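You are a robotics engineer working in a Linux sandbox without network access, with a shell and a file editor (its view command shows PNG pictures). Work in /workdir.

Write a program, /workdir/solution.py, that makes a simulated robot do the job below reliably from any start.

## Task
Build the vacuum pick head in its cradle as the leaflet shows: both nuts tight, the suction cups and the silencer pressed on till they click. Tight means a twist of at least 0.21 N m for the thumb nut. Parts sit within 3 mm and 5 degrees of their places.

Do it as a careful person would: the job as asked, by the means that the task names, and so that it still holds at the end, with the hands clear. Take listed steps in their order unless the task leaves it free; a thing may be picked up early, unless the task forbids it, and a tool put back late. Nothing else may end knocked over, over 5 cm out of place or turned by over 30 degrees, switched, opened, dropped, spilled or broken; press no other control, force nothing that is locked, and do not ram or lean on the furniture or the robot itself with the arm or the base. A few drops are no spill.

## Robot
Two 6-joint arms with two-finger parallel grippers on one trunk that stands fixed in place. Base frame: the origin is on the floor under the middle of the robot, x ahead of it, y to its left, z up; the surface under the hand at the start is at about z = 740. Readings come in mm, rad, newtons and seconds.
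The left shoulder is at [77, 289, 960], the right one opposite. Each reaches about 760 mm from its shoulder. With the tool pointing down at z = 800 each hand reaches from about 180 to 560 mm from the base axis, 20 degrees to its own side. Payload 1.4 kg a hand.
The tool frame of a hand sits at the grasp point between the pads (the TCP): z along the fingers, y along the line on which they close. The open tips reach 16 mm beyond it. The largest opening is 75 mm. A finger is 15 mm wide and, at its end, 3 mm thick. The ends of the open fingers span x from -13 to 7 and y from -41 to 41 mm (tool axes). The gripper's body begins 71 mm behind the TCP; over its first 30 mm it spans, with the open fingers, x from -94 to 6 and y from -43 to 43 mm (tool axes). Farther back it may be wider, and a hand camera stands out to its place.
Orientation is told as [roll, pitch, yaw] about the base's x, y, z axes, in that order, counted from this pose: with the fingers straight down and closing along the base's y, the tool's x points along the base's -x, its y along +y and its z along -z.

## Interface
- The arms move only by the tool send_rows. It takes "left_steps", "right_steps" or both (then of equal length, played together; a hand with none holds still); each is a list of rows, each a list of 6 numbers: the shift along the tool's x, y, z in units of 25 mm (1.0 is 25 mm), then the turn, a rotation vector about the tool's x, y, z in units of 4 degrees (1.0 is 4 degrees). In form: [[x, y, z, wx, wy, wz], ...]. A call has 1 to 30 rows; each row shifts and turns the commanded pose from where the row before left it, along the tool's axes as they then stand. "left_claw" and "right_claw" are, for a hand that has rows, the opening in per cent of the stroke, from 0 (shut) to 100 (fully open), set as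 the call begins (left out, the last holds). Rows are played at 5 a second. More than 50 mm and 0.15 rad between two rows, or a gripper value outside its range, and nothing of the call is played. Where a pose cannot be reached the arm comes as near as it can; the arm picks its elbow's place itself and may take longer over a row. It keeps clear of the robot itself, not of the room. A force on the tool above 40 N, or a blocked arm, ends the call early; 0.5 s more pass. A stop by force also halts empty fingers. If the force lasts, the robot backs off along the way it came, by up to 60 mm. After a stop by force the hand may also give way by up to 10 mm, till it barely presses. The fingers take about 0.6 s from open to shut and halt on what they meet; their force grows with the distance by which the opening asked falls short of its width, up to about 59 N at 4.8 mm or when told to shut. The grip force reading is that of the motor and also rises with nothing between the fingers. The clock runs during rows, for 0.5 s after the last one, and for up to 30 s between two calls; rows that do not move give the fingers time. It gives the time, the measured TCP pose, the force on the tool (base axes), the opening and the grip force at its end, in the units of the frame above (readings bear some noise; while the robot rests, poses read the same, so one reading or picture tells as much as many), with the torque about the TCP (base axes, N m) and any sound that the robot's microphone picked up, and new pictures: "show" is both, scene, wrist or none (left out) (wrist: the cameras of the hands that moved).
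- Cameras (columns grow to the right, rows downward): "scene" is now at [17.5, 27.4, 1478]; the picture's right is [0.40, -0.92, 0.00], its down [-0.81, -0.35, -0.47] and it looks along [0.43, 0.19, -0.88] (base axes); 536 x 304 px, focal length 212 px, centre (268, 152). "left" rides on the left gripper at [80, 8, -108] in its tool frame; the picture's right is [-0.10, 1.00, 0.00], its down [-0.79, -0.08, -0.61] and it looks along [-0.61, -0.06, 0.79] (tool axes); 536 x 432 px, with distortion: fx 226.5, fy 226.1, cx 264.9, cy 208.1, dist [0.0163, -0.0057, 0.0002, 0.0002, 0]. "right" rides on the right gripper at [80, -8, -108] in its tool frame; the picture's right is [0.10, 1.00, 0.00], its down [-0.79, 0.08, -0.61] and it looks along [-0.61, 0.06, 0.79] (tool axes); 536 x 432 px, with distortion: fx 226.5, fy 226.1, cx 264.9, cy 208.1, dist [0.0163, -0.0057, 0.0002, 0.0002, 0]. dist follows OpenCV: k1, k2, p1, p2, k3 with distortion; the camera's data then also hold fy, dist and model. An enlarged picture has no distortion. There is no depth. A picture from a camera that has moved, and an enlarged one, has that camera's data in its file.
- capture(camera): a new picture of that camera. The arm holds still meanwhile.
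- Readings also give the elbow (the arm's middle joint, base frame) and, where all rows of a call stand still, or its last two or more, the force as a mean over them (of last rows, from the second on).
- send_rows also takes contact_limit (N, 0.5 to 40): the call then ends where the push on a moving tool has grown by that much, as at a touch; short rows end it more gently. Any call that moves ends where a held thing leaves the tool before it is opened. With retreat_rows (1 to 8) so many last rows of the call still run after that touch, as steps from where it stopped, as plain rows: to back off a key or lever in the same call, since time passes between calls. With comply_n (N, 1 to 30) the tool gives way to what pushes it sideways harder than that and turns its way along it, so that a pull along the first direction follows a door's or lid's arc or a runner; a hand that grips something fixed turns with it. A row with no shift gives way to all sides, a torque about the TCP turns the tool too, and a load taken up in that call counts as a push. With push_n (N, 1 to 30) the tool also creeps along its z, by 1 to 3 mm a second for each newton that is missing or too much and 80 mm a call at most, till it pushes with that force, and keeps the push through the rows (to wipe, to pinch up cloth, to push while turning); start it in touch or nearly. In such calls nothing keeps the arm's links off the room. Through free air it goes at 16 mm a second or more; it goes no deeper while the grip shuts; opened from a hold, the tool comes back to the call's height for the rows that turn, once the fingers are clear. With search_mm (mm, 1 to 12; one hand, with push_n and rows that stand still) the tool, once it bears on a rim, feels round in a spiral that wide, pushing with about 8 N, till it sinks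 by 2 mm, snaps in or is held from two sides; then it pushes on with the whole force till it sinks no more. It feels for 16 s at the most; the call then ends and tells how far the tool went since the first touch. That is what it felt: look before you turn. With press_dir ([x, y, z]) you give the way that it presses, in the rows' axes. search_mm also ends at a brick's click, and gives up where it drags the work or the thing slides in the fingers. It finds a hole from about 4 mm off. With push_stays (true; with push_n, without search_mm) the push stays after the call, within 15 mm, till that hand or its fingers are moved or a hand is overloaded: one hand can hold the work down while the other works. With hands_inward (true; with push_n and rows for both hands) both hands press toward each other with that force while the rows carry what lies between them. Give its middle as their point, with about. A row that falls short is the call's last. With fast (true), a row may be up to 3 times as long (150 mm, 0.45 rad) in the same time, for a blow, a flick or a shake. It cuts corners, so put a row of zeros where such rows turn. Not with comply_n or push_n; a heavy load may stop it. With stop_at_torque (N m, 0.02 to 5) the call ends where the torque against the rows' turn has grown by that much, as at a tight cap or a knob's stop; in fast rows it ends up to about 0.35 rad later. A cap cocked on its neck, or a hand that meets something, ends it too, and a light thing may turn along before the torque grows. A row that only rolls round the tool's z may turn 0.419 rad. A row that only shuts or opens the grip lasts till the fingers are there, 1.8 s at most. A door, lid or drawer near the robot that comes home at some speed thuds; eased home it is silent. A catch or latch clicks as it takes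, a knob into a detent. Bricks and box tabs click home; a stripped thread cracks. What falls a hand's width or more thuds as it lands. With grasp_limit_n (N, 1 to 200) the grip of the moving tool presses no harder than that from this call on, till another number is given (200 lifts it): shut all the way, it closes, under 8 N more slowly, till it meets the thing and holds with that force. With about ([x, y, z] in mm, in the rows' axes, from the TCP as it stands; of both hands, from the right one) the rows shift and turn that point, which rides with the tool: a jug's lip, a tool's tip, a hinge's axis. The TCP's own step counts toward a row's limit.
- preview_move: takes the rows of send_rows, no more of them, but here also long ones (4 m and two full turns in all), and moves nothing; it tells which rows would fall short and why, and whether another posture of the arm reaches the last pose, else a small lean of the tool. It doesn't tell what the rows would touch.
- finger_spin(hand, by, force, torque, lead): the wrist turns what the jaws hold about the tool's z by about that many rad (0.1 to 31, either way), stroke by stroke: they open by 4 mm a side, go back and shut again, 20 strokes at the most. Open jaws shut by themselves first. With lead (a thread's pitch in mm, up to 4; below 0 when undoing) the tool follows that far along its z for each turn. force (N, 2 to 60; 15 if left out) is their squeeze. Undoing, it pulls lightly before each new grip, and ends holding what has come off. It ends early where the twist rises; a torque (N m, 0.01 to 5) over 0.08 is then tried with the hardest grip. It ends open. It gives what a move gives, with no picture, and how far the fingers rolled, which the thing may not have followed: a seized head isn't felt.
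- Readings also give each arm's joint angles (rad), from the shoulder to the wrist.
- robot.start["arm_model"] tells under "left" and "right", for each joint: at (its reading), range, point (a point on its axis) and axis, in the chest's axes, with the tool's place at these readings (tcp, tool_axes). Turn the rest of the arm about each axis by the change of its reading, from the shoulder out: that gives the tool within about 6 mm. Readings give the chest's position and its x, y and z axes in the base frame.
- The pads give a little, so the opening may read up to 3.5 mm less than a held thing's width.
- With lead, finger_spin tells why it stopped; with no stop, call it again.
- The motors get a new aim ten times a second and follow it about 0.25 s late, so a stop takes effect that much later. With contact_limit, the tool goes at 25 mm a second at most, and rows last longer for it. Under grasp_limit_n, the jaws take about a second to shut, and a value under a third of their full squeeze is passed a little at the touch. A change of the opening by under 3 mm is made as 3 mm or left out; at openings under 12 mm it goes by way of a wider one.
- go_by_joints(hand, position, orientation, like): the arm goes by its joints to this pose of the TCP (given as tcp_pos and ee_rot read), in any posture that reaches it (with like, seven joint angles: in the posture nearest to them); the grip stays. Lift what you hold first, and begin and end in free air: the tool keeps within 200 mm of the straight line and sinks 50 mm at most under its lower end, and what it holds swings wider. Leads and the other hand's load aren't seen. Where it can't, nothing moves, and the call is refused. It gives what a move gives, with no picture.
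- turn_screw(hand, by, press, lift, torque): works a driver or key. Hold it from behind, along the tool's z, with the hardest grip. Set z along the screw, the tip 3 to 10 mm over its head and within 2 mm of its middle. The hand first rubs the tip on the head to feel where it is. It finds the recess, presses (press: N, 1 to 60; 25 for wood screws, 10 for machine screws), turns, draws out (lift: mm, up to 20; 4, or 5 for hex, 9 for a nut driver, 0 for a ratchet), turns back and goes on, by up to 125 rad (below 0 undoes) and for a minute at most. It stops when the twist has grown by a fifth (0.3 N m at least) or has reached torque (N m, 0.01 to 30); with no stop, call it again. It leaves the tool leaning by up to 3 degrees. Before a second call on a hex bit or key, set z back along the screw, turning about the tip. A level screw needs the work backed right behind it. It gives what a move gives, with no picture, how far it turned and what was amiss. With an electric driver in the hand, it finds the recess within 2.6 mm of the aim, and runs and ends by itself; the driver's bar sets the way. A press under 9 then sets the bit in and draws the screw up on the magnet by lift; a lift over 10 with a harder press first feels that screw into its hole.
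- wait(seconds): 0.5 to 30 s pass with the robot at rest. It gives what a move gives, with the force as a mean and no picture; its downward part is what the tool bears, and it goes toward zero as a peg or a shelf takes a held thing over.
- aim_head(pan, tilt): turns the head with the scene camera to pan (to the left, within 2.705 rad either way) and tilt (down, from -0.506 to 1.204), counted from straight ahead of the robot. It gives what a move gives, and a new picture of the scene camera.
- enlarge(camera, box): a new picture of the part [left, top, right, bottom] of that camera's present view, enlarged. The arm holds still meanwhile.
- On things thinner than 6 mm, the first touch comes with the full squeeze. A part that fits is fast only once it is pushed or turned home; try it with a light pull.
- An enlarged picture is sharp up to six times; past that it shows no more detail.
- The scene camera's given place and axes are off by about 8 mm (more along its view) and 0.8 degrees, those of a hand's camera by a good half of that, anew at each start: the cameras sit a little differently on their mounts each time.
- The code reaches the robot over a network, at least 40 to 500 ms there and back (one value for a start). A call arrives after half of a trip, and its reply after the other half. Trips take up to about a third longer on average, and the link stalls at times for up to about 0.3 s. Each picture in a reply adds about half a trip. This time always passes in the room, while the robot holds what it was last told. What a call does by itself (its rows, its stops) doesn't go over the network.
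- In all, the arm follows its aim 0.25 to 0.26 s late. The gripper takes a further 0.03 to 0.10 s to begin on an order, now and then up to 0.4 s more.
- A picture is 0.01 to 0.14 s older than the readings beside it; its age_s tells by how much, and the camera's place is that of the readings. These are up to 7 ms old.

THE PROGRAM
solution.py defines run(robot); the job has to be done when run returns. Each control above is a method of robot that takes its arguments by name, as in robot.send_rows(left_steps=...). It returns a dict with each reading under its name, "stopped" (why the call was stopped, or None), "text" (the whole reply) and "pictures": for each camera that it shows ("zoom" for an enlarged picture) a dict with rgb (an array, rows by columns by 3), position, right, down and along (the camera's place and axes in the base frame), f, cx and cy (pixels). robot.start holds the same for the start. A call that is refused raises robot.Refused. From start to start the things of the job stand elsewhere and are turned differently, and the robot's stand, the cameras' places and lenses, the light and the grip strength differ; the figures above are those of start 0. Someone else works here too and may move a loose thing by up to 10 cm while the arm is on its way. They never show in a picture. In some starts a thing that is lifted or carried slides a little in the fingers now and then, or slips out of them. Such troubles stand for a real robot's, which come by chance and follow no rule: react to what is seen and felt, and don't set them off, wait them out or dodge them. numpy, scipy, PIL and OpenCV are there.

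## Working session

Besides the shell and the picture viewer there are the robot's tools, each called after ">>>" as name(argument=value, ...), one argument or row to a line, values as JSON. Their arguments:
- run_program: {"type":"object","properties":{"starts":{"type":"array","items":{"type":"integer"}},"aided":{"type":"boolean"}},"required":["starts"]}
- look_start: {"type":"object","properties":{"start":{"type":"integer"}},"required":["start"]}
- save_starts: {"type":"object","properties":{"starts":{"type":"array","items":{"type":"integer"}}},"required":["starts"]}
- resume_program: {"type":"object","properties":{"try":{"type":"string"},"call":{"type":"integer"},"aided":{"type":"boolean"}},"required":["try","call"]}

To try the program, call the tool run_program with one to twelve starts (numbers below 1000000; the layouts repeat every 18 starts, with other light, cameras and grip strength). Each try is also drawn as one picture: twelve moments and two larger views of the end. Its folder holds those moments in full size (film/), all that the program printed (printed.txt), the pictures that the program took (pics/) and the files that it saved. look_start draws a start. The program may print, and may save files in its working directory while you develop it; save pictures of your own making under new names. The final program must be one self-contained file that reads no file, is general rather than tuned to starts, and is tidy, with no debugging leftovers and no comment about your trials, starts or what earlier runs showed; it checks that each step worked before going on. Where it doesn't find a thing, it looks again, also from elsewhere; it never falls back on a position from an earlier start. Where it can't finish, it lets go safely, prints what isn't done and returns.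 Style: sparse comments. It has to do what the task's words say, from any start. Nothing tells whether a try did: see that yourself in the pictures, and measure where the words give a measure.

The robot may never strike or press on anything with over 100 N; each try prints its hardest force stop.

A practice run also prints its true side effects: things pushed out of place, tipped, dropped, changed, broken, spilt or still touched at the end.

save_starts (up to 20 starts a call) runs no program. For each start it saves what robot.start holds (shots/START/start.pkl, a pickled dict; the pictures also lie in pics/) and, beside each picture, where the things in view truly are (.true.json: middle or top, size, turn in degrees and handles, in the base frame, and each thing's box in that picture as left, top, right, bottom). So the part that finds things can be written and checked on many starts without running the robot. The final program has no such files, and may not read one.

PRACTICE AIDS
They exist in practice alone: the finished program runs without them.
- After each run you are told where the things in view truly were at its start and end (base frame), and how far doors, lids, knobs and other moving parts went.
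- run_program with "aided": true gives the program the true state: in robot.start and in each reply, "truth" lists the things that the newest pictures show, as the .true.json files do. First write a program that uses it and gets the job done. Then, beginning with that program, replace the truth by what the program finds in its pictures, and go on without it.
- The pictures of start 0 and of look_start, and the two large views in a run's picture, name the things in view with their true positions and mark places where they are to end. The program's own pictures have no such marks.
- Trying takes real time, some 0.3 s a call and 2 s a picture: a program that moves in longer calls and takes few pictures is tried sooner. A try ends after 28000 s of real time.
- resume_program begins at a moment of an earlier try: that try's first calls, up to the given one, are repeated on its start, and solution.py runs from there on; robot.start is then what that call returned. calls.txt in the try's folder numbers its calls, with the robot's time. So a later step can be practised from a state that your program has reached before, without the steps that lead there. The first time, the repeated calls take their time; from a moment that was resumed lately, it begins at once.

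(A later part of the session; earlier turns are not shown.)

View /workdir/tmp/a.png

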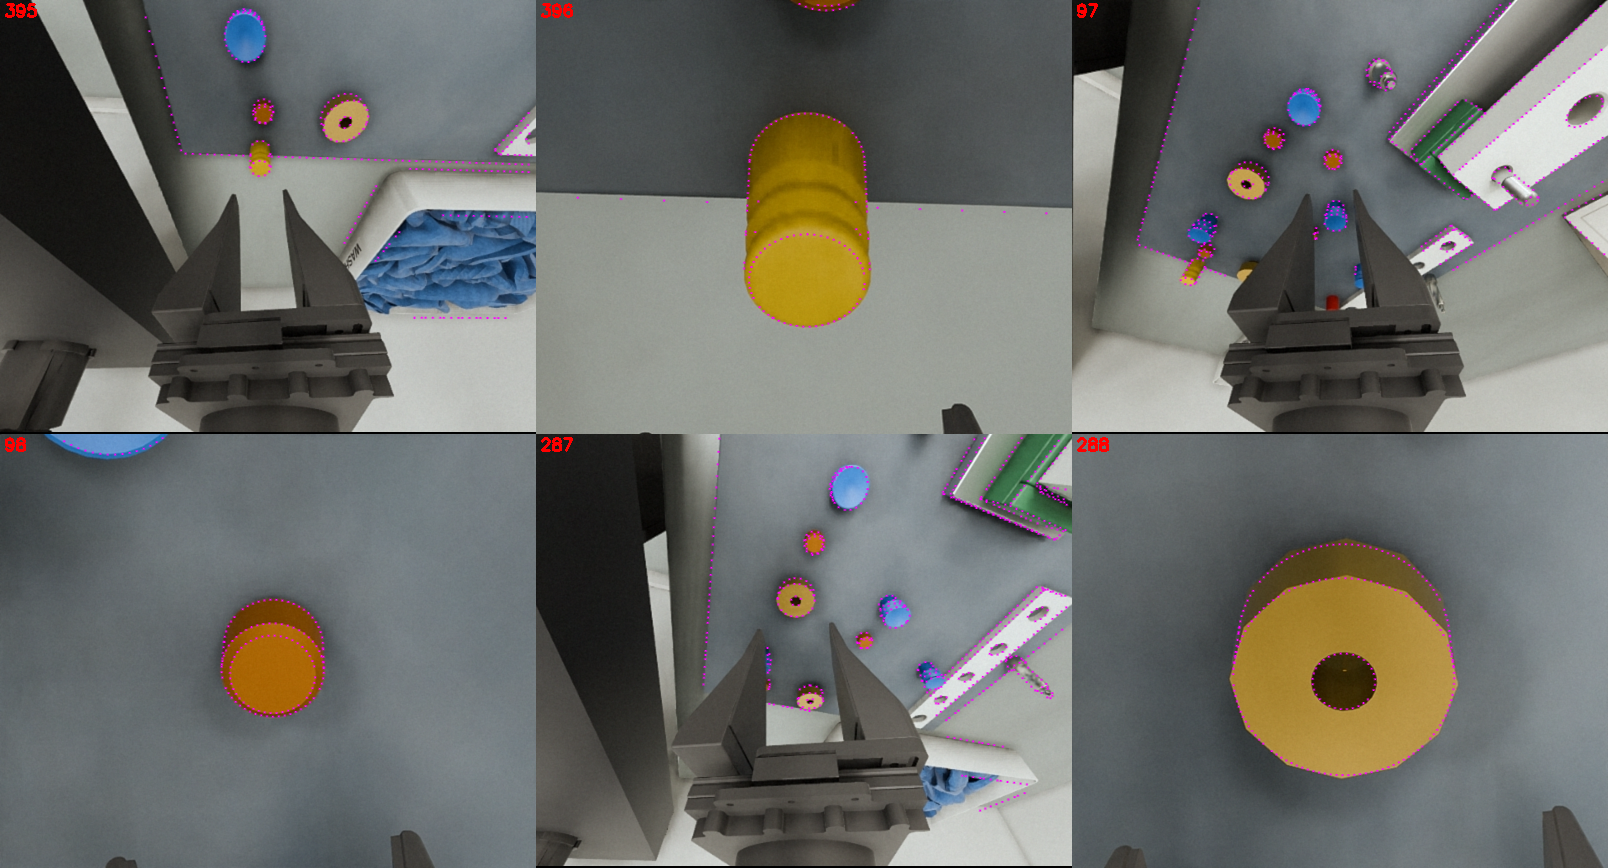

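```bash
cd /workdir && wc -l src/*.py
```

```text
    98 src/a_geom.py
   220 src/b_shapes.py
   204 src/c_vision.py
   383 src/d_find.py
   267 src/e_arm.py
   158 src/f_bench.py
   154 src/g_find.py
   268 src/h_hand.py
   353 src/i_job.py
  2105 total
```

```bash
cd /workdir && cat src/i_job.py
```

```text
# ---------------------------------------------------------------- the assembly

# part, places along the cradle, height when seated, height at which it first meets the work, the part that guides it
STEPS = (("bar", [0], 16, 22, "cradle"), ("manifold", [0], 38, 88, "bar"), ("filter", PORTS, 40.5, 62, "manifold"),
         ("stem", PORTS, 50.5, 62, "manifold"), ("cartridge", [0], 40.5, 62, "manifold"), ("plate", [0], 62, 88, "bar"),
         ("nut", STUDS, 70, 88, "bar"), ("silencer", [0], 79, 87.5, "cartridge"), ("cup", PORTS, 91, 99.5, "stem"))
ZERO = np.zeros(3)
TIGHT = 0.36


class Job(Handling):
    work_seen = None

    def play_of_work(self, goal, play):
        """How the parts of the work may be off, against the tip of the one that guides the next part."""
        kind = next(step[4] for step in STEPS if step[0] == goal.kind)
        guide = min((t for t in self.work_seen if t.kind == kind), key=lambda t: norm(flat(t.p - goal.p)))
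        freedoms = [on_plane(t, play + 0.3 * (t.kind == "cradle"), play / 150) for t in self.work_seen if t is not guide]
        if kind in SMALL:
            freedoms.append(Freedom([guide], guide.world(guide.height * UP), [FIXED] * 3 + [play / 40] * 2 + [FIXED]))
        return freedoms

    def sight(self, arm, goal, first=False):
        """Sees the held thing together with the work, and so where the one stands to the other."""
        if first:
            self.work_seen = [t.copy() for t in self.built if t.kind != "filter"]
        thing, parts, play = arm.held, self.work_seen, self.play_of_work(goal, 0.5 if first else 0.12)
        if thing.kind in LONG:
            views = [arm.close_up(thing.world(lattice([-140, 70], [-45, 45], [-30, 20])), 5),
                     self.from_above(np.vstack([thing.corners, parts[0].corners]), 4)]
            play.append(Freedom(views[1:], goal.p, [2, 2, 6, 0.002, 0.002, 0.004]))
            spread = [5, 5, 2, 0.006, 0.006, 0.01]
        else:
            views = [arm.close_up(np.vstack([thing.corners, goal.p]), 16)]
            spread = [1.5, 1.5, 1.0, 0.003, 0.003, 0.005]
            self.refit(arm, views[0])
        hand = hand_parts(*arm.pose(), arm.gap)
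        free = Freedom([views[0], thing] + hand, hand[2].p, spread, goal.R)
        blockers = hand + self.all("stand")
        if first and thing.kind in LONG:
            snap(views[1], [thing], blockers, free, [12, 0, 0, 0, 0, 0], 0.7)
        seen = refine(views, parts + [thing], blockers, [free, self.slip(arm)] + play, 2.0, 6)
        arm.grip = hand[2].local(thing.p), hand[2].R.T @ thing.R
        if seen > 0.5:
            arm.learn(hand[2], free.doubt)
        arm.carry()
        return seen

    def check(self, arm, thing, goal, rise=0):
        """Sees how high above its seat a part that was let go sits on the work; None if it is not there."""
        view = self.locate(arm) if thing.kind in LONG else arm.close_up(np.vstack([thing.corners, goal.p]), 18)
        hand = hand_parts(*arm.pose(), arm.gap)
        free = Freedom([view] + hand, hand[2].p, [1.5, 1.5, 1.0, 0.003, 0.003, 0.005])
        seat = Freedom([thing], thing.p, [0.3, 0.3, 4, 0.005, 0.005, 0.003])
        if rise:
            snap(view, [thing], self.work_seen + hand, seat, [0, 0, rise, 0, 0, 0], 0.8)
        if refine([view], self.work_seen + [thing], hand, [free, seat] + self.play_of_work(goal, 0.12), 2.5, 6) > 0.5:
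            arm.learn(hand[2], free.doubt)
        off = goal.local(thing.p)
        thing.p, thing.R = goal.p + max(off[2], 0) * UP, goal.R
        return off[2] if thing.match > 0.5 and norm(flat(off)) < 3 else None

    def bring(self, arm, goal, height):
        cost, _, R = self.stance(arm, goal, arm.way, True, None, True)
        if cost == np.inf:
            raise Failed(f"the {goal.kind} sits askew in the fingers")
        p, R = self.hand_for(arm, goal, R)
        self.travel(arm, arm.solve(p + height * UP, R), speed=0.7)
        self.locate(arm)
        if self.sight(arm, goal, True) < 0.45:
            raise Failed("the work was not seen")

    def miss(self, thing, goal):
        ends = [[-118, 0, 0], [118, 0, 0]] if thing.kind in LONG else [[0, 0, 0]]
        return norm(flat(np.abs(goal.local(thing.world(ends))) - np.abs(ends))).max()

    def hover(self, arm, goal, shift, lean=ZERO, tolerance=1.0):
        """Holds the thing off its goal by a shift and a lean (degrees) in the goal's axes."""
        target = goal.copy()
        target.move(goal.R @ shift, turn(goal.R @ lean * DEG), goal.p)
        for _ in range(3):
            arm.reach(*self.hand_for(arm, target), tolerance, 100 if goal.kind in LONG else 25, 4, 3, slack=4)
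            self.sight(arm, goal)
            if self.miss(arm.held, target) < 1.5 * tolerance:
                break

    def work(self, arm, goal, steps):
        """Leads the held thing through steps in touch: a shift, a turn (degrees) and a force each, in the goal's axes."""
        p, R = self.hand_for(arm, goal)
        shift, spin, force = np.array(steps, float).transpose(1, 0, 2) @ goal.R.T
        Q = turn(spin * DEG)
        q = arm.solve(goal.p + shift + Q @ (p - goal.p), Q @ R)
        arm.play(arm.leading(q) + arm.strain(q, force))
        return goal.local(arm.held.p)[2]

    def back_off(self, arm, height):
        arm.relax()
        p, R = arm.pose()
        arm.play(arm.line(p + height * UP, R, 4))

    def lay_bar(self, arm, goal):
        """Dips one corner of the bar into its pocket, slides it against the walls and lays the bar flat."""
        for x, y in ((1, 1), (-1, -1), (1, -1), (-1, 1)):
            lean = np.array([-6 * y, 0.6 * x, 0])
            self.hover(arm, goal, np.array([-3 * x, -4.5 * y, 12]), lean, 1.4)
            self.work(arm, goal, [([-3 * x, -4.5 * y, z], lean, -push * UP) for z, push in ((8, 0), (5, 0), (3, 0), (3, 1))]
                      + [([x, -4.5 * y, 3], lean, [x * f, 0, -1.5]) for f in (0.5, 1.5, 2.5)]
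                      + [([x, -0.5 * y, 3], lean, [x * (3 - f), y * f, -1.5]) for f in (0.5, 1.3, 2)]
                      + [([0, y, 1], 0.4 * lean, [x / 2, 1.5 * y, -3]), (ZERO, ZERO, [0, y / 2, -4]), (ZERO, ZERO, -4 * UP)])
            self.sight(arm, goal)
            if goal.local(arm.held.p)[2] < 1.5 and self.miss(arm.held, goal) < 2.5:
                return
            self.back_off(arm, 10)
        raise Failed("the bar would not go into its pockets")

    def enter(self, arm, goal, depth):
        """Sets the held thing on the rim and twists it in; lifts it and lines it up anew where it stays out."""
        long, bias, sunk = goal.kind in LONG, ZERO, depth - min(3, depth / 2)
        for _ in range(8):
            self.hover(arm, goal, bias + (depth + (6 if long else 4)) * UP)
            twists = np.array([1, 0, -1, 0, 0.6, 0]) * (2.2 if long else 5)
            left = self.work(arm, goal, [(bias + (depth + z) * UP, ZERO, ZERO) for z in (1.5, -1, -3.5)]
                             + [(bias + (depth - 4) * UP, a * UP, -f * UP) for a, f in zip(twists, (0.5, 1, 1.5, 2, 2.5, 2.5))])
            if left < sunk - 2:
                return
            self.sight(arm, goal)
            off = goal.local(arm.held.p)
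            if off[2] < sunk:
                return
            # on the rim its height is known, and with it the error along the line of sight
            line = (arm.anchored(arm.lens, *arm.pose()).p - arm.held.p) @ goal.R
            error = line / line[2] * np.clip(off[2] - depth, -2, 2) * (not long)
            bias = flat(np.clip(0.7 * error + 0.5 * (bias - off), -2, 2))
            self.back_off(arm, 7 if long else 5)
        raise Failed(f"the {goal.kind} would not go in")

    def feed(self, arm, goal):
        """Feeds the held thing down to its seat, and rocks it where it jams."""
        stalls = 0
        for _ in range(14):
            before = left = goal.local(arm.held.p)[2]
            if before > 1:
                rock = [(before * UP, way * (1 + stalls), ZERO) for way in (EY, EX, -EY, -EX, EY / 2)] * (stalls > 0)
                heights = np.linspace(before, max(-2, before - 16), 5)
                push = [(heights[-1] * UP, ZERO, -(3 + stalls) * UP)] * int(heights[-1] < 0)
                left = self.work(arm, goal, rock + [(z * UP, ZERO, ZERO) for z in heights] + push)
            if left < 1.5 or before - left < 10:
                self.sight(arm, goal)
                if goal.local(arm.held.p)[2] < 1.5 + 0.3 * stalls:
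                    return
            stalls = min(stalls + 1, 3) if before - left < 10 else 0
        raise Failed(f"the {goal.kind} jammed")

    def clicked(self, arm):
        return "snap" in arm.heard or "click" in arm.heard

    def press(self, arm, goal, depth):
        for _ in range(3):
            self.enter(arm, goal, depth)
            for forces in ((4, 6, 8), (12, 15, 18), (20, 22), (25, 28)):
                z = goal.local(arm.held.p)[2]
                if z > depth - 4 and forces[0] > 10:
                    break
                self.work(arm, goal, [(z * UP, ZERO, -f * UP) for f in forces])
                if self.clicked(arm):
                    return
            self.back_off(arm, depth + 4)
        raise Failed(f"the {goal.kind} did not click")

    def sweep(self, arm, nut, goal):
        """Poses of the hand, clockwise, for the longest stroke that it can make on a nut."""
        best = [], []
        for pitch in (0, 10, 20, -10, 30):
            cost, p, R = self.stances(arm, goal, Grip("nut", pitch), False, nut)
            p = p + 1.5 * R[:, :, 0] - UP
            good = np.isfinite(cost) & (arm.kin.margin(arm.solve(p, R)) > 0.11)
            for first in range(36):
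                run = (first - np.arange(22)) % 36
                run = run[np.cumprod(good[run]) > 0]
                if len(run) > len(best[0]):
                    best = p[run], R[run]
            if len(best[0]) > 11:
                break
        if len(best[0]) < 4:
            raise Failed("there is no room to turn the nut")
        i = np.unique(np.r_[0, 1:len(best[0]) - 1:2, len(best[0]) - 2, len(best[0]) - 1])
        return best[0][i], best[1][i]

    def tighten(self, arm, nut, goal):
        """Runs the nut down in strokes with a light grip till it seats, then turns it to its torque."""
        p, R = self.sweep(arm, nut, goal)
        for k in (-1, len(p) // 2, 0):
            self.travel(arm, arm.solve(p[k] + 30 * UP, R[k]), 46)
            self.locate(arm)
            self.check(arm, nut, goal, 9)
        for stroke in range(int(130 / (0.33 * len(p))) + 5):
            arm.reach(p[0], R[0], 2.0, tries=2)
            height = self.check(arm, nut, goal, 3 if stroke else 9)
            if height is None:
                raise Failed("the nut is not on its stud")
            arm.fingers(0, 15)
            arm.play(arm.leading(arm.solve(p[1:], R[1:])), fast=True, stop_at_torque=0.17)
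            at, turned_ = arm.pose()
            k = (R * turned_).sum((1, 2)).argmax()
            seated = arm.stopped or arm.twist > 0.2 or norm(flat(at - p[k])) > 6
            print('   stroke', stroke, short(height), arm.twist, arm.gap, k, short(at - p[k]), short(arm.force), now(), extra_text()[:90])
            arm.fingers(46)
            arch = 5 * np.sin(np.linspace(0, 3, k + 1))[:, None] * UP
            arm.glide(arm.leading(arm.solve(p[k::-1] + arch, R[k::-1])), fast=True)
            if seated and height < 3.5 and self.torque(arm, p, R):
                return
        raise Failed("the nut did not get tight")

    def torque(self, arm, p, R):
        arm.reach(p[0], R[0], 1.5, tries=3)
        arm.fingers(0, 45)
        start, way = arm.q, np.diff(arm.solve(p[:2], R[:2]), axis=0)[0] / (10 * DEG)
        angle = 0.0
        while angle < 0.5:
            angle += np.clip((TIGHT + 0.08 - arm.twist) / 8, 0.01, 0.05)
            arm.play([start + angle * way] * 2)
            print('   torque', round(angle, 3), round((arm.q - start) @ way / (way @ way), 3), arm.twist, arm.gap, short(arm.force), extra_text()[:90])
            if arm.twist > TIGHT:
                break
        tight = arm.twist > TIGHT
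        arm.relax()
        arm.fingers(46)
        return tight

    def drop_filter(self, arm, goal, depth):
        """The fingers cannot follow a filter into its hole: it is let go as deep as they allow."""
        rim = Thing("filter", goal.p + (depth - 3) * UP, goal.R)
        self.bring(arm, rim, 18)
        room = min(arm.held.local(f.corners)[:, 2].min() for f in hand_parts(*arm.pose(), arm.gap))
        if room < 2:
            raise Failed("the filter is held too deep")
        rim.p = goal.p + (depth - room) * UP
        self.enter(arm, rim, room)

    def seated(self, arm, thing, goal):
        thing.p, thing.R = goal.p, goal.R
        if thing.kind == "filter":
            rim = goal.p + 21.5 * UP
            view = arm.close_up(rim, 22)
            spread = norm(view.at_height(view.pixels()[coloured(view, "filter")], rim[2]) - rim)
            print('   filter px', (spread < 9).sum() / view.scale(rim) ** 2, (spread > 9).sum() / view.scale(rim) ** 2)
            return ((spread > 10) & (spread < 26)).sum() < 15 * view.scale(rim) ** 2
        height = self.check(arm, thing, goal)
        return height is not None and -5 < height < 3

    def mount(self, goal, depth):
        """Fetches one part and puts it in its place."""
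        kind = goal.kind
        self.left.heard = self.right.heard = ""
        arm = self.fetch(Thing(kind, goal.p + (depth - 3) * (kind == "filter") * UP, goal.R))
        if kind == "filter":
            self.drop_filter(arm, goal, depth)
        else:
            self.bring(arm, goal, depth + {"plate": 28, "stem": 14, "cartridge": 14}.get(kind, 22))
        if kind == "bar":
            self.lay_bar(arm, goal)
        elif kind in ("cup", "silencer"):
            self.press(arm, goal, depth)
        elif kind == "nut":
            self.enter(arm, goal, depth)
        elif kind != "filter":
            if kind == "plate":
                self.hover(arm, goal, (depth + 17) * UP, tolerance=1.3)
            self.enter(arm, goal, depth)
            self.feed(arm, goal)
        self.release(arm, 20 if kind == "nut" else 30)
        return arm

    def finish(self, arm, thing, goal):
        if thing.kind == "nut":
            thing.p, thing.R = goal.p + 8 * UP, goal.R
            self.tighten(arm, thing, goal)
            self.release(arm)
        elif not self.seated(arm, thing, goal):
            raise Failed(f"the {thing.kind} does not sit in its place")
        thing.p, thing.R = goal.p, goal.R
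        self.built.append(thing)
        self.last = None

    def stayed(self, arm, thing, goal):
        """Whether a part that left the fingers over its goal is there, and needs no new grip."""
        if self.work_seen is None or norm(flat(arm.pose()[0] - goal.p)) > 45 or thing.kind == "filter":
            return False
        self.locate(arm)
        rise = 9 if thing.kind == "nut" else 2
        thing.p, thing.R = goal.p + (rise - 1) * UP, goal.R
        height = self.check(arm, thing, goal, rise)
        return height is not None and height < 2 * rise - 1 and (thing.kind not in ("cup", "silencer") or self.clicked(arm))

    def recover(self, goal):
        """Frees the hands after a mishap and finds the part anew; returns the arm that sees it at its goal, if one does."""
        lost = self.last
        for arm in self.arms:
            if arm.held is not None and arm.gap > 3 and not self.clicked(arm):
                self.back_off(arm, 60 if arm.held.kind in LONG else 35)
                self.put_back(arm)
                lost = None
            elif arm.pose()[0][2] < 900:
                self.release(arm, np.clip(885 - arm.pose()[0][2], 8, 45), lost and Grip(lost.kind, 0).gap)
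                if lost in self.things and self.stayed(arm, lost, goal):
                    return arm
            arm.held, arm.load = None, 0.0
        if lost in self.things:
            self.things.remove(lost)
            self.search(lost.kind, lost.p)
        else:
            self.review()

    def let_go(self):
        for arm in self.arms:
            try:
                if arm.held is not None or arm.pose()[0][2] < 870:
                    self.release(arm)
                self.park(arm)
            except Failed as trouble:
                print(trouble)

    def attempt(self, kind, place, depth):
        cradle, self.work_seen = self.built[0], None

        def goal():
            return Thing(kind, cradle.world(place), cradle.R)

        for n in range(8):
            try:
                arm = (n and self.recover(goal())) or self.mount(goal(), depth)
                return self.finish(arm, self.last, goal())
            except Failed as trouble:
                print(trouble)
        self.recover(goal())
        raise Failed(f"the {kind} could not be fitted")

    def build(self):
        todo = [(kind, [x, 0, z], rim - z) for kind, places, z, rim, _ in STEPS for x in places]
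        try:
            self.survey()
            while todo:
                self.attempt(*todo[0])
                todo.pop(0)
        except Failed as trouble:
            print(f"Stopped, as {trouble}. Not done: {', '.join(step[0] for step in todo)}.")
        self.let_go()


def run(robot):
    Job(robot).build()
```

```bash
cd /workdir && cat src/h_hand.py src/e_arm.py
```

```text
# ---------------------------------------------------------------- handling parts

# the pinch's height on the part and depth along the fingers, the part's width there, the squeeze (N)
GRIPS = {"bar": (18, 8, 30, 200), "manifold": (14, 8, 44, 200), "plate": (4.5, 12.5, 44, 200),
         "filter": (7.5, 13.7, 14, 15), "stem": (30, 8, 10, 200), "cartridge": (32, 10, 12, 40),
         "nut": (11, 11, 30, 200), "silencer": (16, 8, 16, 45), "cup": (17, 8, 20, 32)}
# for grips across a part: the pinch's height, and the lean (degrees) from which the part rights itself
CROSSWISE = {"filter": (5, 22), "stem": (31, 3), "cartridge": (31, 4), "nut": (9.5, 20), "silencer": (15, 14), "cup": (15, 14)}
# for grips from behind a lying part: the pinch's height and the width there
ROOTS = {"stem": (19, 10), "cartridge": (11, 18)}
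WEIGHTS = {"bar": 3.0, "manifold": 3.5, "plate": 1.5}
ANY_PITCH = [None, 0] + [s * a for a in (10, 20, 30, 40, 44, 48, 52, 56, 62, 75, 90, 102, 112, 120, 126, 131, 136) for s in (1, -1)]


class Grip:
    """A way to hold a part: by its sides, the fingers pitched (degrees) against its axis, or without a pitch by its ends."""

    def __init__(self, kind, pitch):
        height, self.depth, self.width, self.force = GRIPS[kind]
        self.pitch, lean = pitch, 0
        if pitch is None:
            self.width, self.depth, self.force = SHAPES[kind].hi[2], 11.5, 15
            height = self.width / 2
            self.taking = self.leaving = about(EX, np.pi / 2) @ about(EY, np.pi / 2) @ DOWNWARD
        else:
            if abs(pitch) > 35:
                height, lean = CROSSWISE[kind]
                if abs(pitch) > 115:
                    height, self.width = ROOTS.get(kind, (height, self.width))
                bite = min(5.5, 0.43 * self.width)
                self.depth = 16 - (bite - 5.6 * abs(np.cos(pitch * DEG))) / abs(np.sin(pitch * DEG))
            self.taking, self.leaving = (about(EY, -a * DEG) @ DOWNWARD for a in (pitch, pitch - np.sign(pitch) * lean))
        self.point = height * UP
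        self.gap = self.width + 10 if abs(pitch or 0) > 70 else max(self.width, 2 * SHAPES[kind].hi[1] * (kind != "bar")) + 14

    def follow(self, Q):
        """Takes in how the part is truly turned in the hand."""
        self.taking, self.leaving = Q.T, Q.T @ self.taking.T @ self.leaving


class Handling(Stock):
    caution = 0.5

    def stances(self, arm, thing, grip, leaving=False, ignore=None, barely=False):
        """Costs and poses of the hand for all the sides from which it could take the thing, or leave it here."""
        step = 180 if thing.kind in LONG else 10 if thing.upright else 5
        azimuths = heading(thing.R[2]) * (thing.kind in SMALL) + np.arange(0, 360, step) * DEG
        R = thing.R @ about(UP, azimuths) @ (grip.leaving if leaving else grip.taking)
        p = thing.world(grip.point) - grip.depth * R[:, :, 2] + 2 * leaving * UP
        cost = np.full(len(p), np.inf)
        i = np.flatnonzero((R[:, 2, 2] < -0.45) & (np.abs(R[:, 2, 1]) < 0.4) & (norm(flat(p - arm.kin.base)) < 720))
        if len(i):
            q = arm.solve(p[i], R[i])
            above = q + arm.kin.joints(p[i] + self.lift(thing) * UP, R[i]) - arm.kin.joints(p[i], R[i])
            margin = np.minimum(arm.kin.margin(q), arm.kin.margin(above))
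            effort = (12 * np.maximum(0.25 - margin, 0) + 0.25 * q[:, 5] ** 2 + 0.5 * (q[:, 4] - np.pi / 2) ** 2
                      + 4 * np.abs(R[i, 2, 1]) + 8 * (1 + R[i, 2, 2]))
            cost[i] = np.where(margin < 0.04 * (not barely), np.inf, effort)
        i = np.flatnonzero(np.isfinite(cost))
        if len(i):
            points = hand_skin(grip.width + 9 if leaving else grip.gap)
            need = np.clip(0.06 * norm((points - grip.depth * UP)[:, ::2]), 1.2, 8)
            P = points @ R[i].transpose(0, 2, 1) + p[i, None]
            P[:, points[:, 2] > 6, 2] += 3.5 * (not thing.upright)   # beside a lying part the fingertips may rest on the mat
            d = self.distance(P.reshape(-1, 3), [thing, ignore, arm.held], 20)
            room = (d.reshape(len(i), -1) / need).min(1)
            cost[i] += np.where(room < (-1 if barely else self.caution), np.inf, 0.8 * np.maximum(2.5 - room, 0) ** 2)
        return cost, p, R

    def stance(self, *arguments):
        cost, p, R = self.stances(*arguments)
        k = cost.argmin()
        return cost[k], p[k], R[k]

    def transfer(self, thing, goals, pitches):
        """The cheapest (cost, arm, grip, goal) to bring a thing to one of the goals."""
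        best = np.inf, None, None, None
        takes = [(self.stance(arm, thing, grip)[0] + 3 * (grip.pitch is None), arm, grip)
                 for arm in self.arms for grip in (Grip(thing.kind, pitch) for pitch in pitches)]
        for cost, arm, grip in sorted(takes, key=lambda take: take[0]):
            for goal in goals:
                if cost + 0.5 < best[0]:
                    total = cost + self.stance(arm, goal, grip, True, thing)[0]
                    if total < best[0]:
                        best = total, arm, grip, goal
        return best

    def lift(self, thing):
        return 55 if thing.kind in LONG else 35

    def look(self, arm, thing):
        """Fits a thing on the bench to a close picture, and tells whether it is there."""
        if thing.kind in LONG:
            view = arm.picture()
            for tilt, reach in ((0.004, 6), (0.04, 15)):
                free = Freedom([thing], thing.middle, [4, 4, reach / 3, tilt, tilt, 0.03], thing.R)
                snap(view, [thing], self.blockers(), free, [reach, reach, 0, 0, 0, reach / 200], 1.5)
                if refine([view], [thing], self.blockers(), [free], 4, 6) > 0.66:
                    return True
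            return False
        view = arm.close_up(thing.corners, 12)
        free = loose(thing, rise=0.3 if thing.upright else 1.0)
        snap(view, [thing], self.blockers(), free, [10, 10, 0, 0, 0, 0], 1.0)
        return refine([view], [thing], self.blockers(), [free], 1.5, 5) > 0.6

    def slip(self, arm):
        p, R = arm.pose()
        return Freedom([arm.held], p + 10 * R[:, 2], [1.5, 0.5, 1.5, 0.01, 0.08, 0.01], R)

    def inspect(self, arm):
        """Fits the held thing to a close picture."""
        thing = arm.held
        view = arm.picture() if thing.kind in LONG else arm.close_up(thing.corners, 8)
        self.refit(arm, view)
        arm.hold(thing)
        arm.way.follow(arm.grip[1])

    def refit(self, arm, view):
        """Follows a thing that has slid or turned in the fingers."""
        thing, blockers = arm.held, hand_parts(*arm.pose(), arm.gap) + self.built
        if refine([view], [thing], blockers, [self.slip(arm)], 2.5, 5) < 0.72:
            before = thing.match, thing.p, thing.R
            arm.carry()
            free = self.slip(arm)
            snap(view, [thing], blockers, free, [7, 0, 7, 0, 0.15 if thing.kind in LONG else 0.45, 0], 1.0)
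            if refine([view], [thing], blockers, [free], 1.5, 5) < max(before[0] + 0.15, 0.66):
                thing.match, thing.p, thing.R = before

    def pick(self, arm, thing, grip):
        self.use(arm)
        self.last, lift = thing, self.lift(thing)
        _, p, R = self.stance(arm, thing, grip)
        self.travel(arm, arm.solve(p + (lift + 10) * UP, R), grip.gap)
        self.locate(arm)
        before = thing.copy()
        if not self.look(arm, thing):
            raise Failed(f"the {thing.kind} is not where it was")
        Q = thing.R @ before.R.T if thing.kind in LONG else swing(before.axis, thing.axis)
        if abs(before.axis[2]) < 0.2:
            Q = about(UP, heading(thing.axis) - heading(before.axis))
        p, R = thing.world(grip.point) + Q @ (p - before.world(grip.point)), Q @ R
        self.origin = thing.copy()
        arm.reach(p + (min(thing.corners[:, 2].max() - p[2], 12) + 21) * UP, R, 2.0, slack=3)
        arm.reach(p, R, 0.9 if thing.kind == "filter" else 1.2, 100 if thing.kind in LONG else 25, tries=4)
        arm.fingers(0, grip.force)
        if not grip.width - 4.5 < arm.gap < grip.width + 3:
            raise Failed(f"the {thing.kind} was missed")
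        p, R = arm.pose()
        arm.hold(thing)
        offset, Q = arm.grip
        side = Q[:, 1] if thing.kind in LONG else Q[:, 2] if grip.pitch is None else unit(EY - Q[:, 2] * Q[1, 2])
        centred = swing(side * np.sign(side[1]), EY) @ Q
        arm.grip = (offset + Q @ grip.point) * [1, 0, 1] - centred @ grip.point, centred
        arm.load, arm.way = WEIGHTS.get(thing.kind, 0.0), grip
        arm.glide(arm.line(p + lift * UP, R, 10))
        self.inspect(arm)

    def hand_for(self, arm, goal, R=None):
        """The hand's pose near orientation R that gives the held thing this pose."""
        offset, Q = arm.grip
        R = arm.pose()[1] if R is None else R
        if goal.kind in LONG:
            R = max((goal.R @ about(UP, a) @ Q.T for a in (0, np.pi)), key=lambda S: (S * R).sum())
        else:
            R = swing(R @ Q[:, 2], goal.axis) @ R
        return goal.p - R @ offset, R

    def release(self, arm, rise=30, gap=None):
        arm.held, arm.load = None, 0.0
        arm.relax()
        arm.fingers(max(gap or 0, arm.gap + 11))
        p, R = arm.pose()
        arm.glide(arm.line(p + rise * UP, R, 10))

    def free_spots(self, arms):
        """Places on the mat with room around them, the handiest for these arms first."""
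        P = lattice(np.arange(230, 520, 12.0), np.arange(-300, 600, 12.0), [MAT + 5])
        room = np.min([t.shape.distance(t.local(P)) for t in self.things if t.kind != "mat"], 0)
        far = np.max([norm(flat(P - arm.kin.base)) for arm in arms], 0)
        merit = np.minimum(room, 90) - 0.25 * np.maximum(far - 430, 0)
        usable, spots = (room > 26) & (far < 580) & (ground(P, self.things, -28) > TABLE), []
        for k in np.argsort(-merit):
            if usable[k] and all(norm(P[k] - spot) > 50 for spot in spots):
                spots.append(P[k] - 5 * UP)
        return spots[:14]

    def lying(self, kind, spots, count):
        return [posed(kind, spot + SHAPES[kind].hi[1] * UP, about(UP, a) @ EX)
                for spot in spots for a in np.arange(count) * 2 * np.pi / count]

    def put_down(self, arm, place):
        thing, grip = arm.held, arm.way
        R = self.stance(arm, place, grip, True, None, True)[2]
        pose = place.copy()
        pose.move(0, swing(place.axis, R @ grip.taking[2]), place.middle)
        pose.p[2] += place.corners[:, 2].min() - pose.corners[:, 2].min()
        p, R = self.hand_for(arm, pose, R)
        self.travel(arm, arm.solve(p + self.lift(thing) * UP, R), speed=0.7)
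        self.locate(arm)
        self.inspect(arm)
        p, R = self.hand_for(arm, pose, R)
        arm.reach(p + 5 * UP, R, 2.5, tries=2)
        arm.play(arm.line(p - 1.5 * UP, R, 3))
        self.release(arm, 35)
        thing.p, thing.R = place.p, place.R
        if not self.look(arm, thing):
            raise Failed(f"the {thing.kind} did not stay as it was put down")

    def put_back(self, arm):
        """Puts the held thing where it came from or on a free spot, lying if it cannot be stood up."""
        kind = arm.held.kind
        spots = self.free_spots([arm])[:8] if kind in SMALL else []
        places = [self.origin] + [Thing(kind, spot) for spot in spots] + self.lying(kind, spots[:3], 4)
        self.put_down(arm, min(places, key=lambda t: self.stance(arm, t, arm.way, True)[0] + 20 * (not t.upright)))

    def direct(self, thing, goal):
        """The best way to take an upright thing straight to its goal, with the fingers as steep as the goal allows."""
        steep = 10 if thing.kind in ("filter", "nut") else 20
        if thing.kind in LONG or all(self.stance(arm, goal, Grip(goal.kind, pitch), True)[0] > 6
                                     for arm in self.arms for pitch in (0, steep)):
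            steep = 30
        return self.transfer(thing, [goal], range(-steep, steep + 1, 10))

    def next_move(self, thing, goal):
        """A move that brings a part nearer to standing where a hand can take it to its goal."""
        kind, shared = thing.kind, self.free_spots(self.arms)
        spots = shared + [spot for arm in self.arms for spot in self.free_spots([arm])[:6]]
        standing = [Thing(kind, spot) for spot in spots]
        handy = list(islice((t for t in standing if self.direct(t, goal)[0] < np.inf), 8))
        if thing.upright:
            return self.transfer(thing, handy, ANY_PITCH)
        if kind == "filter":
            either = min(thing, posed(kind, thing.middle, -thing.axis), key=lambda t: self.transfer(t, handy, ANY_PITCH)[0])
            thing.p, thing.R = either.p, either.R
        raisable = (t for t in self.lying(kind, spots[::-1], 12) if self.transfer(t, standing, (-44, -48, -52, 56, 62))[0] < 12)
        central = self.lying(kind, [spot for spot in shared[:3] if norm(spot - thing.middle) > 120], 6)
        for places in (handy, standing, islice(raisable, 16), central):
            plan = self.transfer(thing, list(places), ANY_PITCH)
            if plan[1]:
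                break
        return plan

    def fetch(self, goal):
        """Ends with a part for this goal upright in a hand, and returns that arm."""
        self.caution = 0.5
        for _ in range(7):
            if not self.spare(goal.kind):
                self.search(goal.kind)
            parts = sorted(self.spare(goal.kind), key=lambda t: (not t.upright, norm(t.p - goal.p)))
            for thing in parts:
                _, arm, grip, _ = self.direct(thing, goal) if thing.upright else (None,) * 4
                if arm:
                    self.pick(arm, thing, grip)
                    return arm
            for thing in parts if goal.kind in SMALL else []:
                _, arm, grip, place = self.next_move(thing, goal)
                if arm:
                    self.pick(arm, thing, grip)
                    self.put_down(arm, place)
                    break
            else:
                if self.caution < 0:
                    break
                self.caution = 0.1 if self.caution > 0.1 else -0.8
        self.last = parts[0]
        raise Failed(f"the {goal.kind} cannot be taken from where it is")


# ---------------------------------------------------------------- arms

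STROKE = 75.0


class Failed(Exception):
    pass


def hand_parts(p, R, gap):
    fingers = [Thing("finger", p + R[:, 1] * s * gap / 2, R * [1, s, 1]) for s in (1, -1)]
    return fingers + [Thing("palm", p, R)]


def skin(shape, steps):
    """Points on a shape's surface, with a spacing for each solid."""
    points = [shape.corners]
    for v, step in zip(shape.solids, steps):
        for a, b, c in v[ConvexHull(v).simplices]:
            n = int(max(norm(b - a), norm(c - a), norm(c - b)) / step * 1.5) + 1
            w = lattice(range(n + 1), range(n + 1)) / n
            P = a + w[w.sum(1) <= 1] @ [b - a, c - a]
            points.append(P[np.unique((P / step).round(), axis=0, return_index=True)[1]])
    return np.vstack(points)


FINGER_SKIN = skin(SHAPES["finger"], (4, 7, 14))
BODY_SKIN = np.vstack([skin(SHAPES["palm"], (20, 40)), skin(SHAPES["camera"], (9, 12))])


def hand_skin(gap):
    finger = FINGER_SKIN + EY * gap / 2
    return np.vstack([finger, finger * [1, -1, 1], BODY_SKIN])


class Arm:
    """One arm: its readings, its command, and a learnt model of where the hand truly is."""
    LAG = np.array([2.5, 11, 6, 6, 3.5, 4]) * 1e-3
    STIFFNESS = np.array([80, 80, 80, 10, 10, 10]) * 1e3

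    def __init__(self, robot, side):
        self.robot, self.side = robot, side
        self.kin = Kinematics(side, robot.start["arm_model"][side]["range"])
        self.samples, self.weights = [], None
        self.held, self.grip, self.way, self.load = None, None, None, 0.0
        self.heard, self.stopped = "", None
        self.read(robot.start)
        self.command, self.sag = self.reading, np.zeros(6)
        view = View(robot.start["pictures"][side])
        self.lens = view
        self.mount = self.told_mount = (view.p - self.reading[0]) @ self.reading[1], self.reading[1].T @ view.R

    def read(self, reply):
        side = self.side
        self.reading = (np.array(reply[side + "_tcp_pos"], float),
                        Rotation.from_euler("xyz", reply[side + "_ee_rot"]).as_matrix() @ DOWNWARD)
        self.q = self.kin.joints(*self.reading)
        self.gap = reply[side + "_finger_gap"]
        self.force, self.twist = np.array(reply[side + "_force"], float), reply[side + "_moment"][2]
        self.heard += str(reply.get("heard") or "")

    def jacobian(self, q):
        p, R = self.kin.pose(q)
        moved, turned_ = self.kin.pose((q[:, None] + 1e-4 * np.eye(6)).reshape(-1, 6))
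        spin = turn_of(turned_ @ np.repeat(R, 6, 0).transpose(0, 2, 1))
        return np.c_[moved - np.repeat(p, 6, 0), spin].reshape(-1, 6, 6).transpose(0, 2, 1) * 1e4

    def features(self, q):
        """How joint offsets and offsets of the hand and of the map would displace the hand, each by its spread."""
        (p, R), J = self.kin.pose(q), self.jacobian(q)
        F = np.zeros((len(q), 6, 19))
        F[:, :, :6] = J * 2.5 * DEG
        F[:, :3, 6:9], F[:, 3:, 9:12] = 8 * R, 1.5 * DEG * R
        F[:, :3, 12:15] = np.diag([10, 10, 8])
        F[:, :3, 15:18] = 6 * about(UP, -q[:, 0] * self.kin.mirror[1])
        F[:, :, 18] = J[:, :, 1] * norm(flat(p - self.kin.base))[:, None] / 400 * DEG
        return F

    def kernel(self, a, b):
        near = np.exp(-0.5 * (norm(a[:, None] - b) / 0.35) ** 2) + 0.3 * np.exp(-norm(a[:, None] - b) / 0.12)
        local = np.diag([1.2, 1.2, 1.2, 0.35 * DEG, 0.35 * DEG, 0.35 * DEG]) ** 2
        return self.features(a).reshape(-1, 19) @ self.features(b).reshape(-1, 19).T + np.kron(near, local)

    def learn(self, palm, doubt):
        """Takes in where the hand was seen to be at the present reading."""
        error = np.r_[palm.p - self.reading[0], turn_of(palm.R @ self.reading[1].T)]
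        self.samples = [s for s in self.samples if norm(s[0] - self.q) > 0.12][-40:] + [(self.q, error, doubt)]
        q, errors, doubts = (np.array(a) for a in zip(*self.samples))
        doubts[:-1] += np.diag([0.8] * 3 + [0.3 * DEG] * 3) ** 2
        self.weights = q, np.linalg.solve(self.kernel(q, q) + block_diag(*doubts), errors.ravel())
        self.carry()

    def error(self, q):
        if self.weights is None:
            return np.zeros(q.shape)
        return (self.kernel(q.reshape(-1, 6), self.weights[0]) @ self.weights[1]).reshape(q.shape)

    def pose(self, q=None):
        q = self.q if q is None else q
        (p, R), e = self.kin.pose(q), self.error(q)
        return p + e[..., :3], turn(e[..., 3:]) @ R

    def solve(self, p, R):
        """The joint readings at which the hand truly has this pose."""
        q = self.kin.joints(p, R)
        for _ in range(4 if q.size < 150 else 2):
            e = self.error(q)
            q = self.kin.joints(p - e[..., :3], turn(-e[..., 3:]) @ R)
        return q

    @property
    def aim(self):
        return self.kin.joints(*self.command) - self.sag - self.strain(self.q, self.load * UP)[0]

    def rows(self, postures):
        rows = []
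        for p, R in zip(*self.kin.pose(postures + self.sag + self.strain(postures, self.load * UP))):
            p0, R0 = self.command
            rows.append(np.r_[(p - p0) @ R0 / 25, turn_of(R0.T @ R) / (4 * DEG)].round(6).tolist())
            self.command = p, R
        return rows

    def paced(self, postures, speed=1.0):
        """Postures, one for each row, along the way from the command through these; it eases in and out."""
        way = np.vstack([np.linspace(a, b, 24) for a, b in chain([self.aim] + list(postures))])
        p, R = self.kin.pose(way)
        length = np.maximum(norm(np.diff(p, axis=0)) / 46, norm(turn_of(R[1:] @ R[:-1].transpose(0, 2, 1))) / 0.14)
        length = np.r_[0, np.cumsum(length / speed + 1e-9)]
        for n in range(1, 400):
            k = np.arange(n)
            pace = np.minimum(1, 0.25 + 0.35 * np.minimum(k, n - 1 - k))
            if pace.sum() >= length[-1]:
                break
        return list(np.stack([np.interp(np.cumsum(pace) / pace.sum() * length[-1], length, j) for j in way.T], 1))

    def take(self, reply):
        self.read(reply)
        self.stopped = reply["stopped"]
        if "commanded pose is now the measured" in reply["text"]:
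            self.command = self.reading
        self.carry()
        return reply

    def carry(self):
        if self.held is not None:
            p, R = self.pose()
            self.held.p, self.held.R = p + R @ self.grip[0], R @ self.grip[1]

    def hold(self, thing):
        p, R = self.pose()
        self.held, self.grip = thing, ((thing.p - p) @ R, R.T @ thing.R)

    def play(self, postures, gap=None, **options):
        if gap is not None:
            options[self.side + "_claw"] = float(np.clip(100 * gap / STROKE, 0, 100))
        for k in range(0, len(postures), 30):
            before = self.command
            try:
                reply = self.take(self.robot.send_rows(**{self.side + "_steps": self.rows(postures[k:k + 30])}, **options))
            except self.robot.Refused as refusal:
                self.command = before
                raise Failed(f"a move was refused: {refusal}")
            if self.held is not None and self.gap < 3:
                raise Failed(f"the {self.held.kind} slipped out of the fingers")
            if self.stopped:
                break

    def lead(self, step):
        """How far the command has to be ahead for the joints to make this step against their friction."""
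        return self.LAG * np.clip(step / 0.002, -1, 1)

    def glide(self, postures, gap=None, **options):
        """A move through free air; what the arm falls short by beyond its friction is sag, and is made up for from then on."""
        before = self.q if len(postures) < 4 else postures[-4]
        gain = 0.6 if norm(postures[-1] - self.q) > 0.3 else 0.25
        self.play(postures, gap, **options)
        if self.stopped:
            raise Failed(f"the {self.side} arm was stopped: {self.stopped}")
        lead, moved = self.aim - self.q, self.q - before
        friction = np.where(np.abs(moved) > 0.003, lead + gain * (self.lead(moved) - lead), lead)
        self.sag = np.clip(self.sag + lead - np.clip(friction, -1.4 * self.LAG, 1.4 * self.LAG), -0.04, 0.04)

    def line(self, p, R, pace):
        """Postures for a short way to this pose, pace mm a row; going down, it lines up first."""
        p0, R0 = self.pose()
        w = turn_of(R @ R0.T)
        n = int(np.ceil(max(norm(p - p0), 150 * norm(w)) / pace + 1e-6))
        f = np.r_[np.arange(1, n), [n - 0.25] * (n > 1), n][:, None] / n
        early = np.minimum(1, 2 * f) if p[2] < p0[2] else f
        q = self.solve(p0 + (f * UP + early * (1 - UP)) * (p - p0), turn(early * w) @ R0)
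        if self.kin.margin(q).min() < min(0, self.kin.margin(self.q)):
            raise Failed(f"out of the {self.side} arm's reach")
        return self.leading(q)

    def leading(self, q):
        lead, postures = np.clip(self.aim - self.q, -self.LAG, self.LAG), []
        for a, b in chain([self.q, *q]):
            lead = np.clip(lead + 2 * self.lead(b - a), -self.LAG, self.LAG)
            postures.append(b + lead)
        return postures

    def reach(self, p, R, tolerance=1.0, lever=25.0, pace=8.0, tries=5, slack=1.0):
        """Goes straight to a pose and nudges the hand till the readings agree; the height counts less by slack."""
        goal = self.solve(p, R)
        J = self.jacobian(goal[None])[0] * np.array([1, 1, 1 / slack, lever, lever, lever])[:, None]
        if norm(J @ (goal - self.q)) > 3 or norm(self.pose()[0] - p) > 5:
            self.glide(self.line(p, R, pace))
        aim = self.q
        for n in range(tries):
            miss = J @ (goal - self.q)
            if norm(miss) < tolerance:
                break
            step = np.linalg.solve(J.T @ J + 25 ** 2 * np.eye(6), J.T @ miss)
            aim = aim + step * (0.7 if n else 1)
            self.play([aim + self.lead(step), aim])

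    def fingers(self, gap, force=200):
        self.play([self.q] * (2 if gap else 3 if force > 60 else 6), gap, grasp_limit_n=force)

    def relax(self):
        if np.abs(self.aim - self.q).max() > 0.015:
            self.play(self.paced([self.q], 0.6))

    def strain(self, q, force):
        """How far the command has to lie from these postures for the tool to press with this force."""
        return (force[..., None] * self.jacobian(np.atleast_2d(q))[:, :3]).sum(1) / self.STIFFNESS

    def limbs(self):
        q1, q2, q3, q4 = self.q[:4]
        out = about(UP, -q1) @ EX * self.kin.mirror
        p, parts = self.kin.base + self.kin.SHOULDER * out + self.error(self.q)[:3], []
        for kind, length, a in (("limb", self.kin.UPPER, q2), ("limb", self.kin.FORE, q2 + q3 + self.kin.KINK),
                                ("wrist", self.kin.LINK, q2 + q3 + q4)):
            way = np.sin(a) * out + np.cos(a) * UP
            parts.append(Thing(kind, p, swing(UP, way)))
            p = p + length * way
        return parts + [Thing("camera", *self.pose())]

    def view(self, picture):
        view = View(picture)
        R = view.R @ self.told_mount[1].T
        self.reading = view.p - R @ self.told_mount[0], R
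        self.q = self.kin.joints(*self.reading)
        self.carry()
        return self.anchored(view, *self.pose())

    def anchored(self, view, p, R):
        view.p, view.R = p + R @ self.mount[0], R @ self.mount[1]
        return view

    def picture(self):
        return self.view(self.robot.capture(camera=self.side)["pictures"][self.side])

    def close_up(self, P, margin):
        """An enlarged picture of these points."""
        frame = framing(self.anchored(self.lens, *self.pose()), P, margin)
        return self.view(self.robot.enlarge(camera=self.side, box=frame)["pictures"]["zoom"])


def framing(view, P, margin):
    X = (np.reshape(P, (-1, 3)) - view.p) @ view.R
    uv = view.centre + view.f * np.vstack([(X[:, :2] + m) / np.maximum(X[:, 2:], 20) for m in (margin, -margin)])
    half = view.size * np.clip((np.ptp(uv, axis=0) / view.size).max(), 1 / 6, 0.9) / 2
    middle = np.clip((uv.min(0) + uv.max(0)) / 2, half, view.size - half)
    return [int(v) for v in np.r_[middle - half, middle + half]]
```

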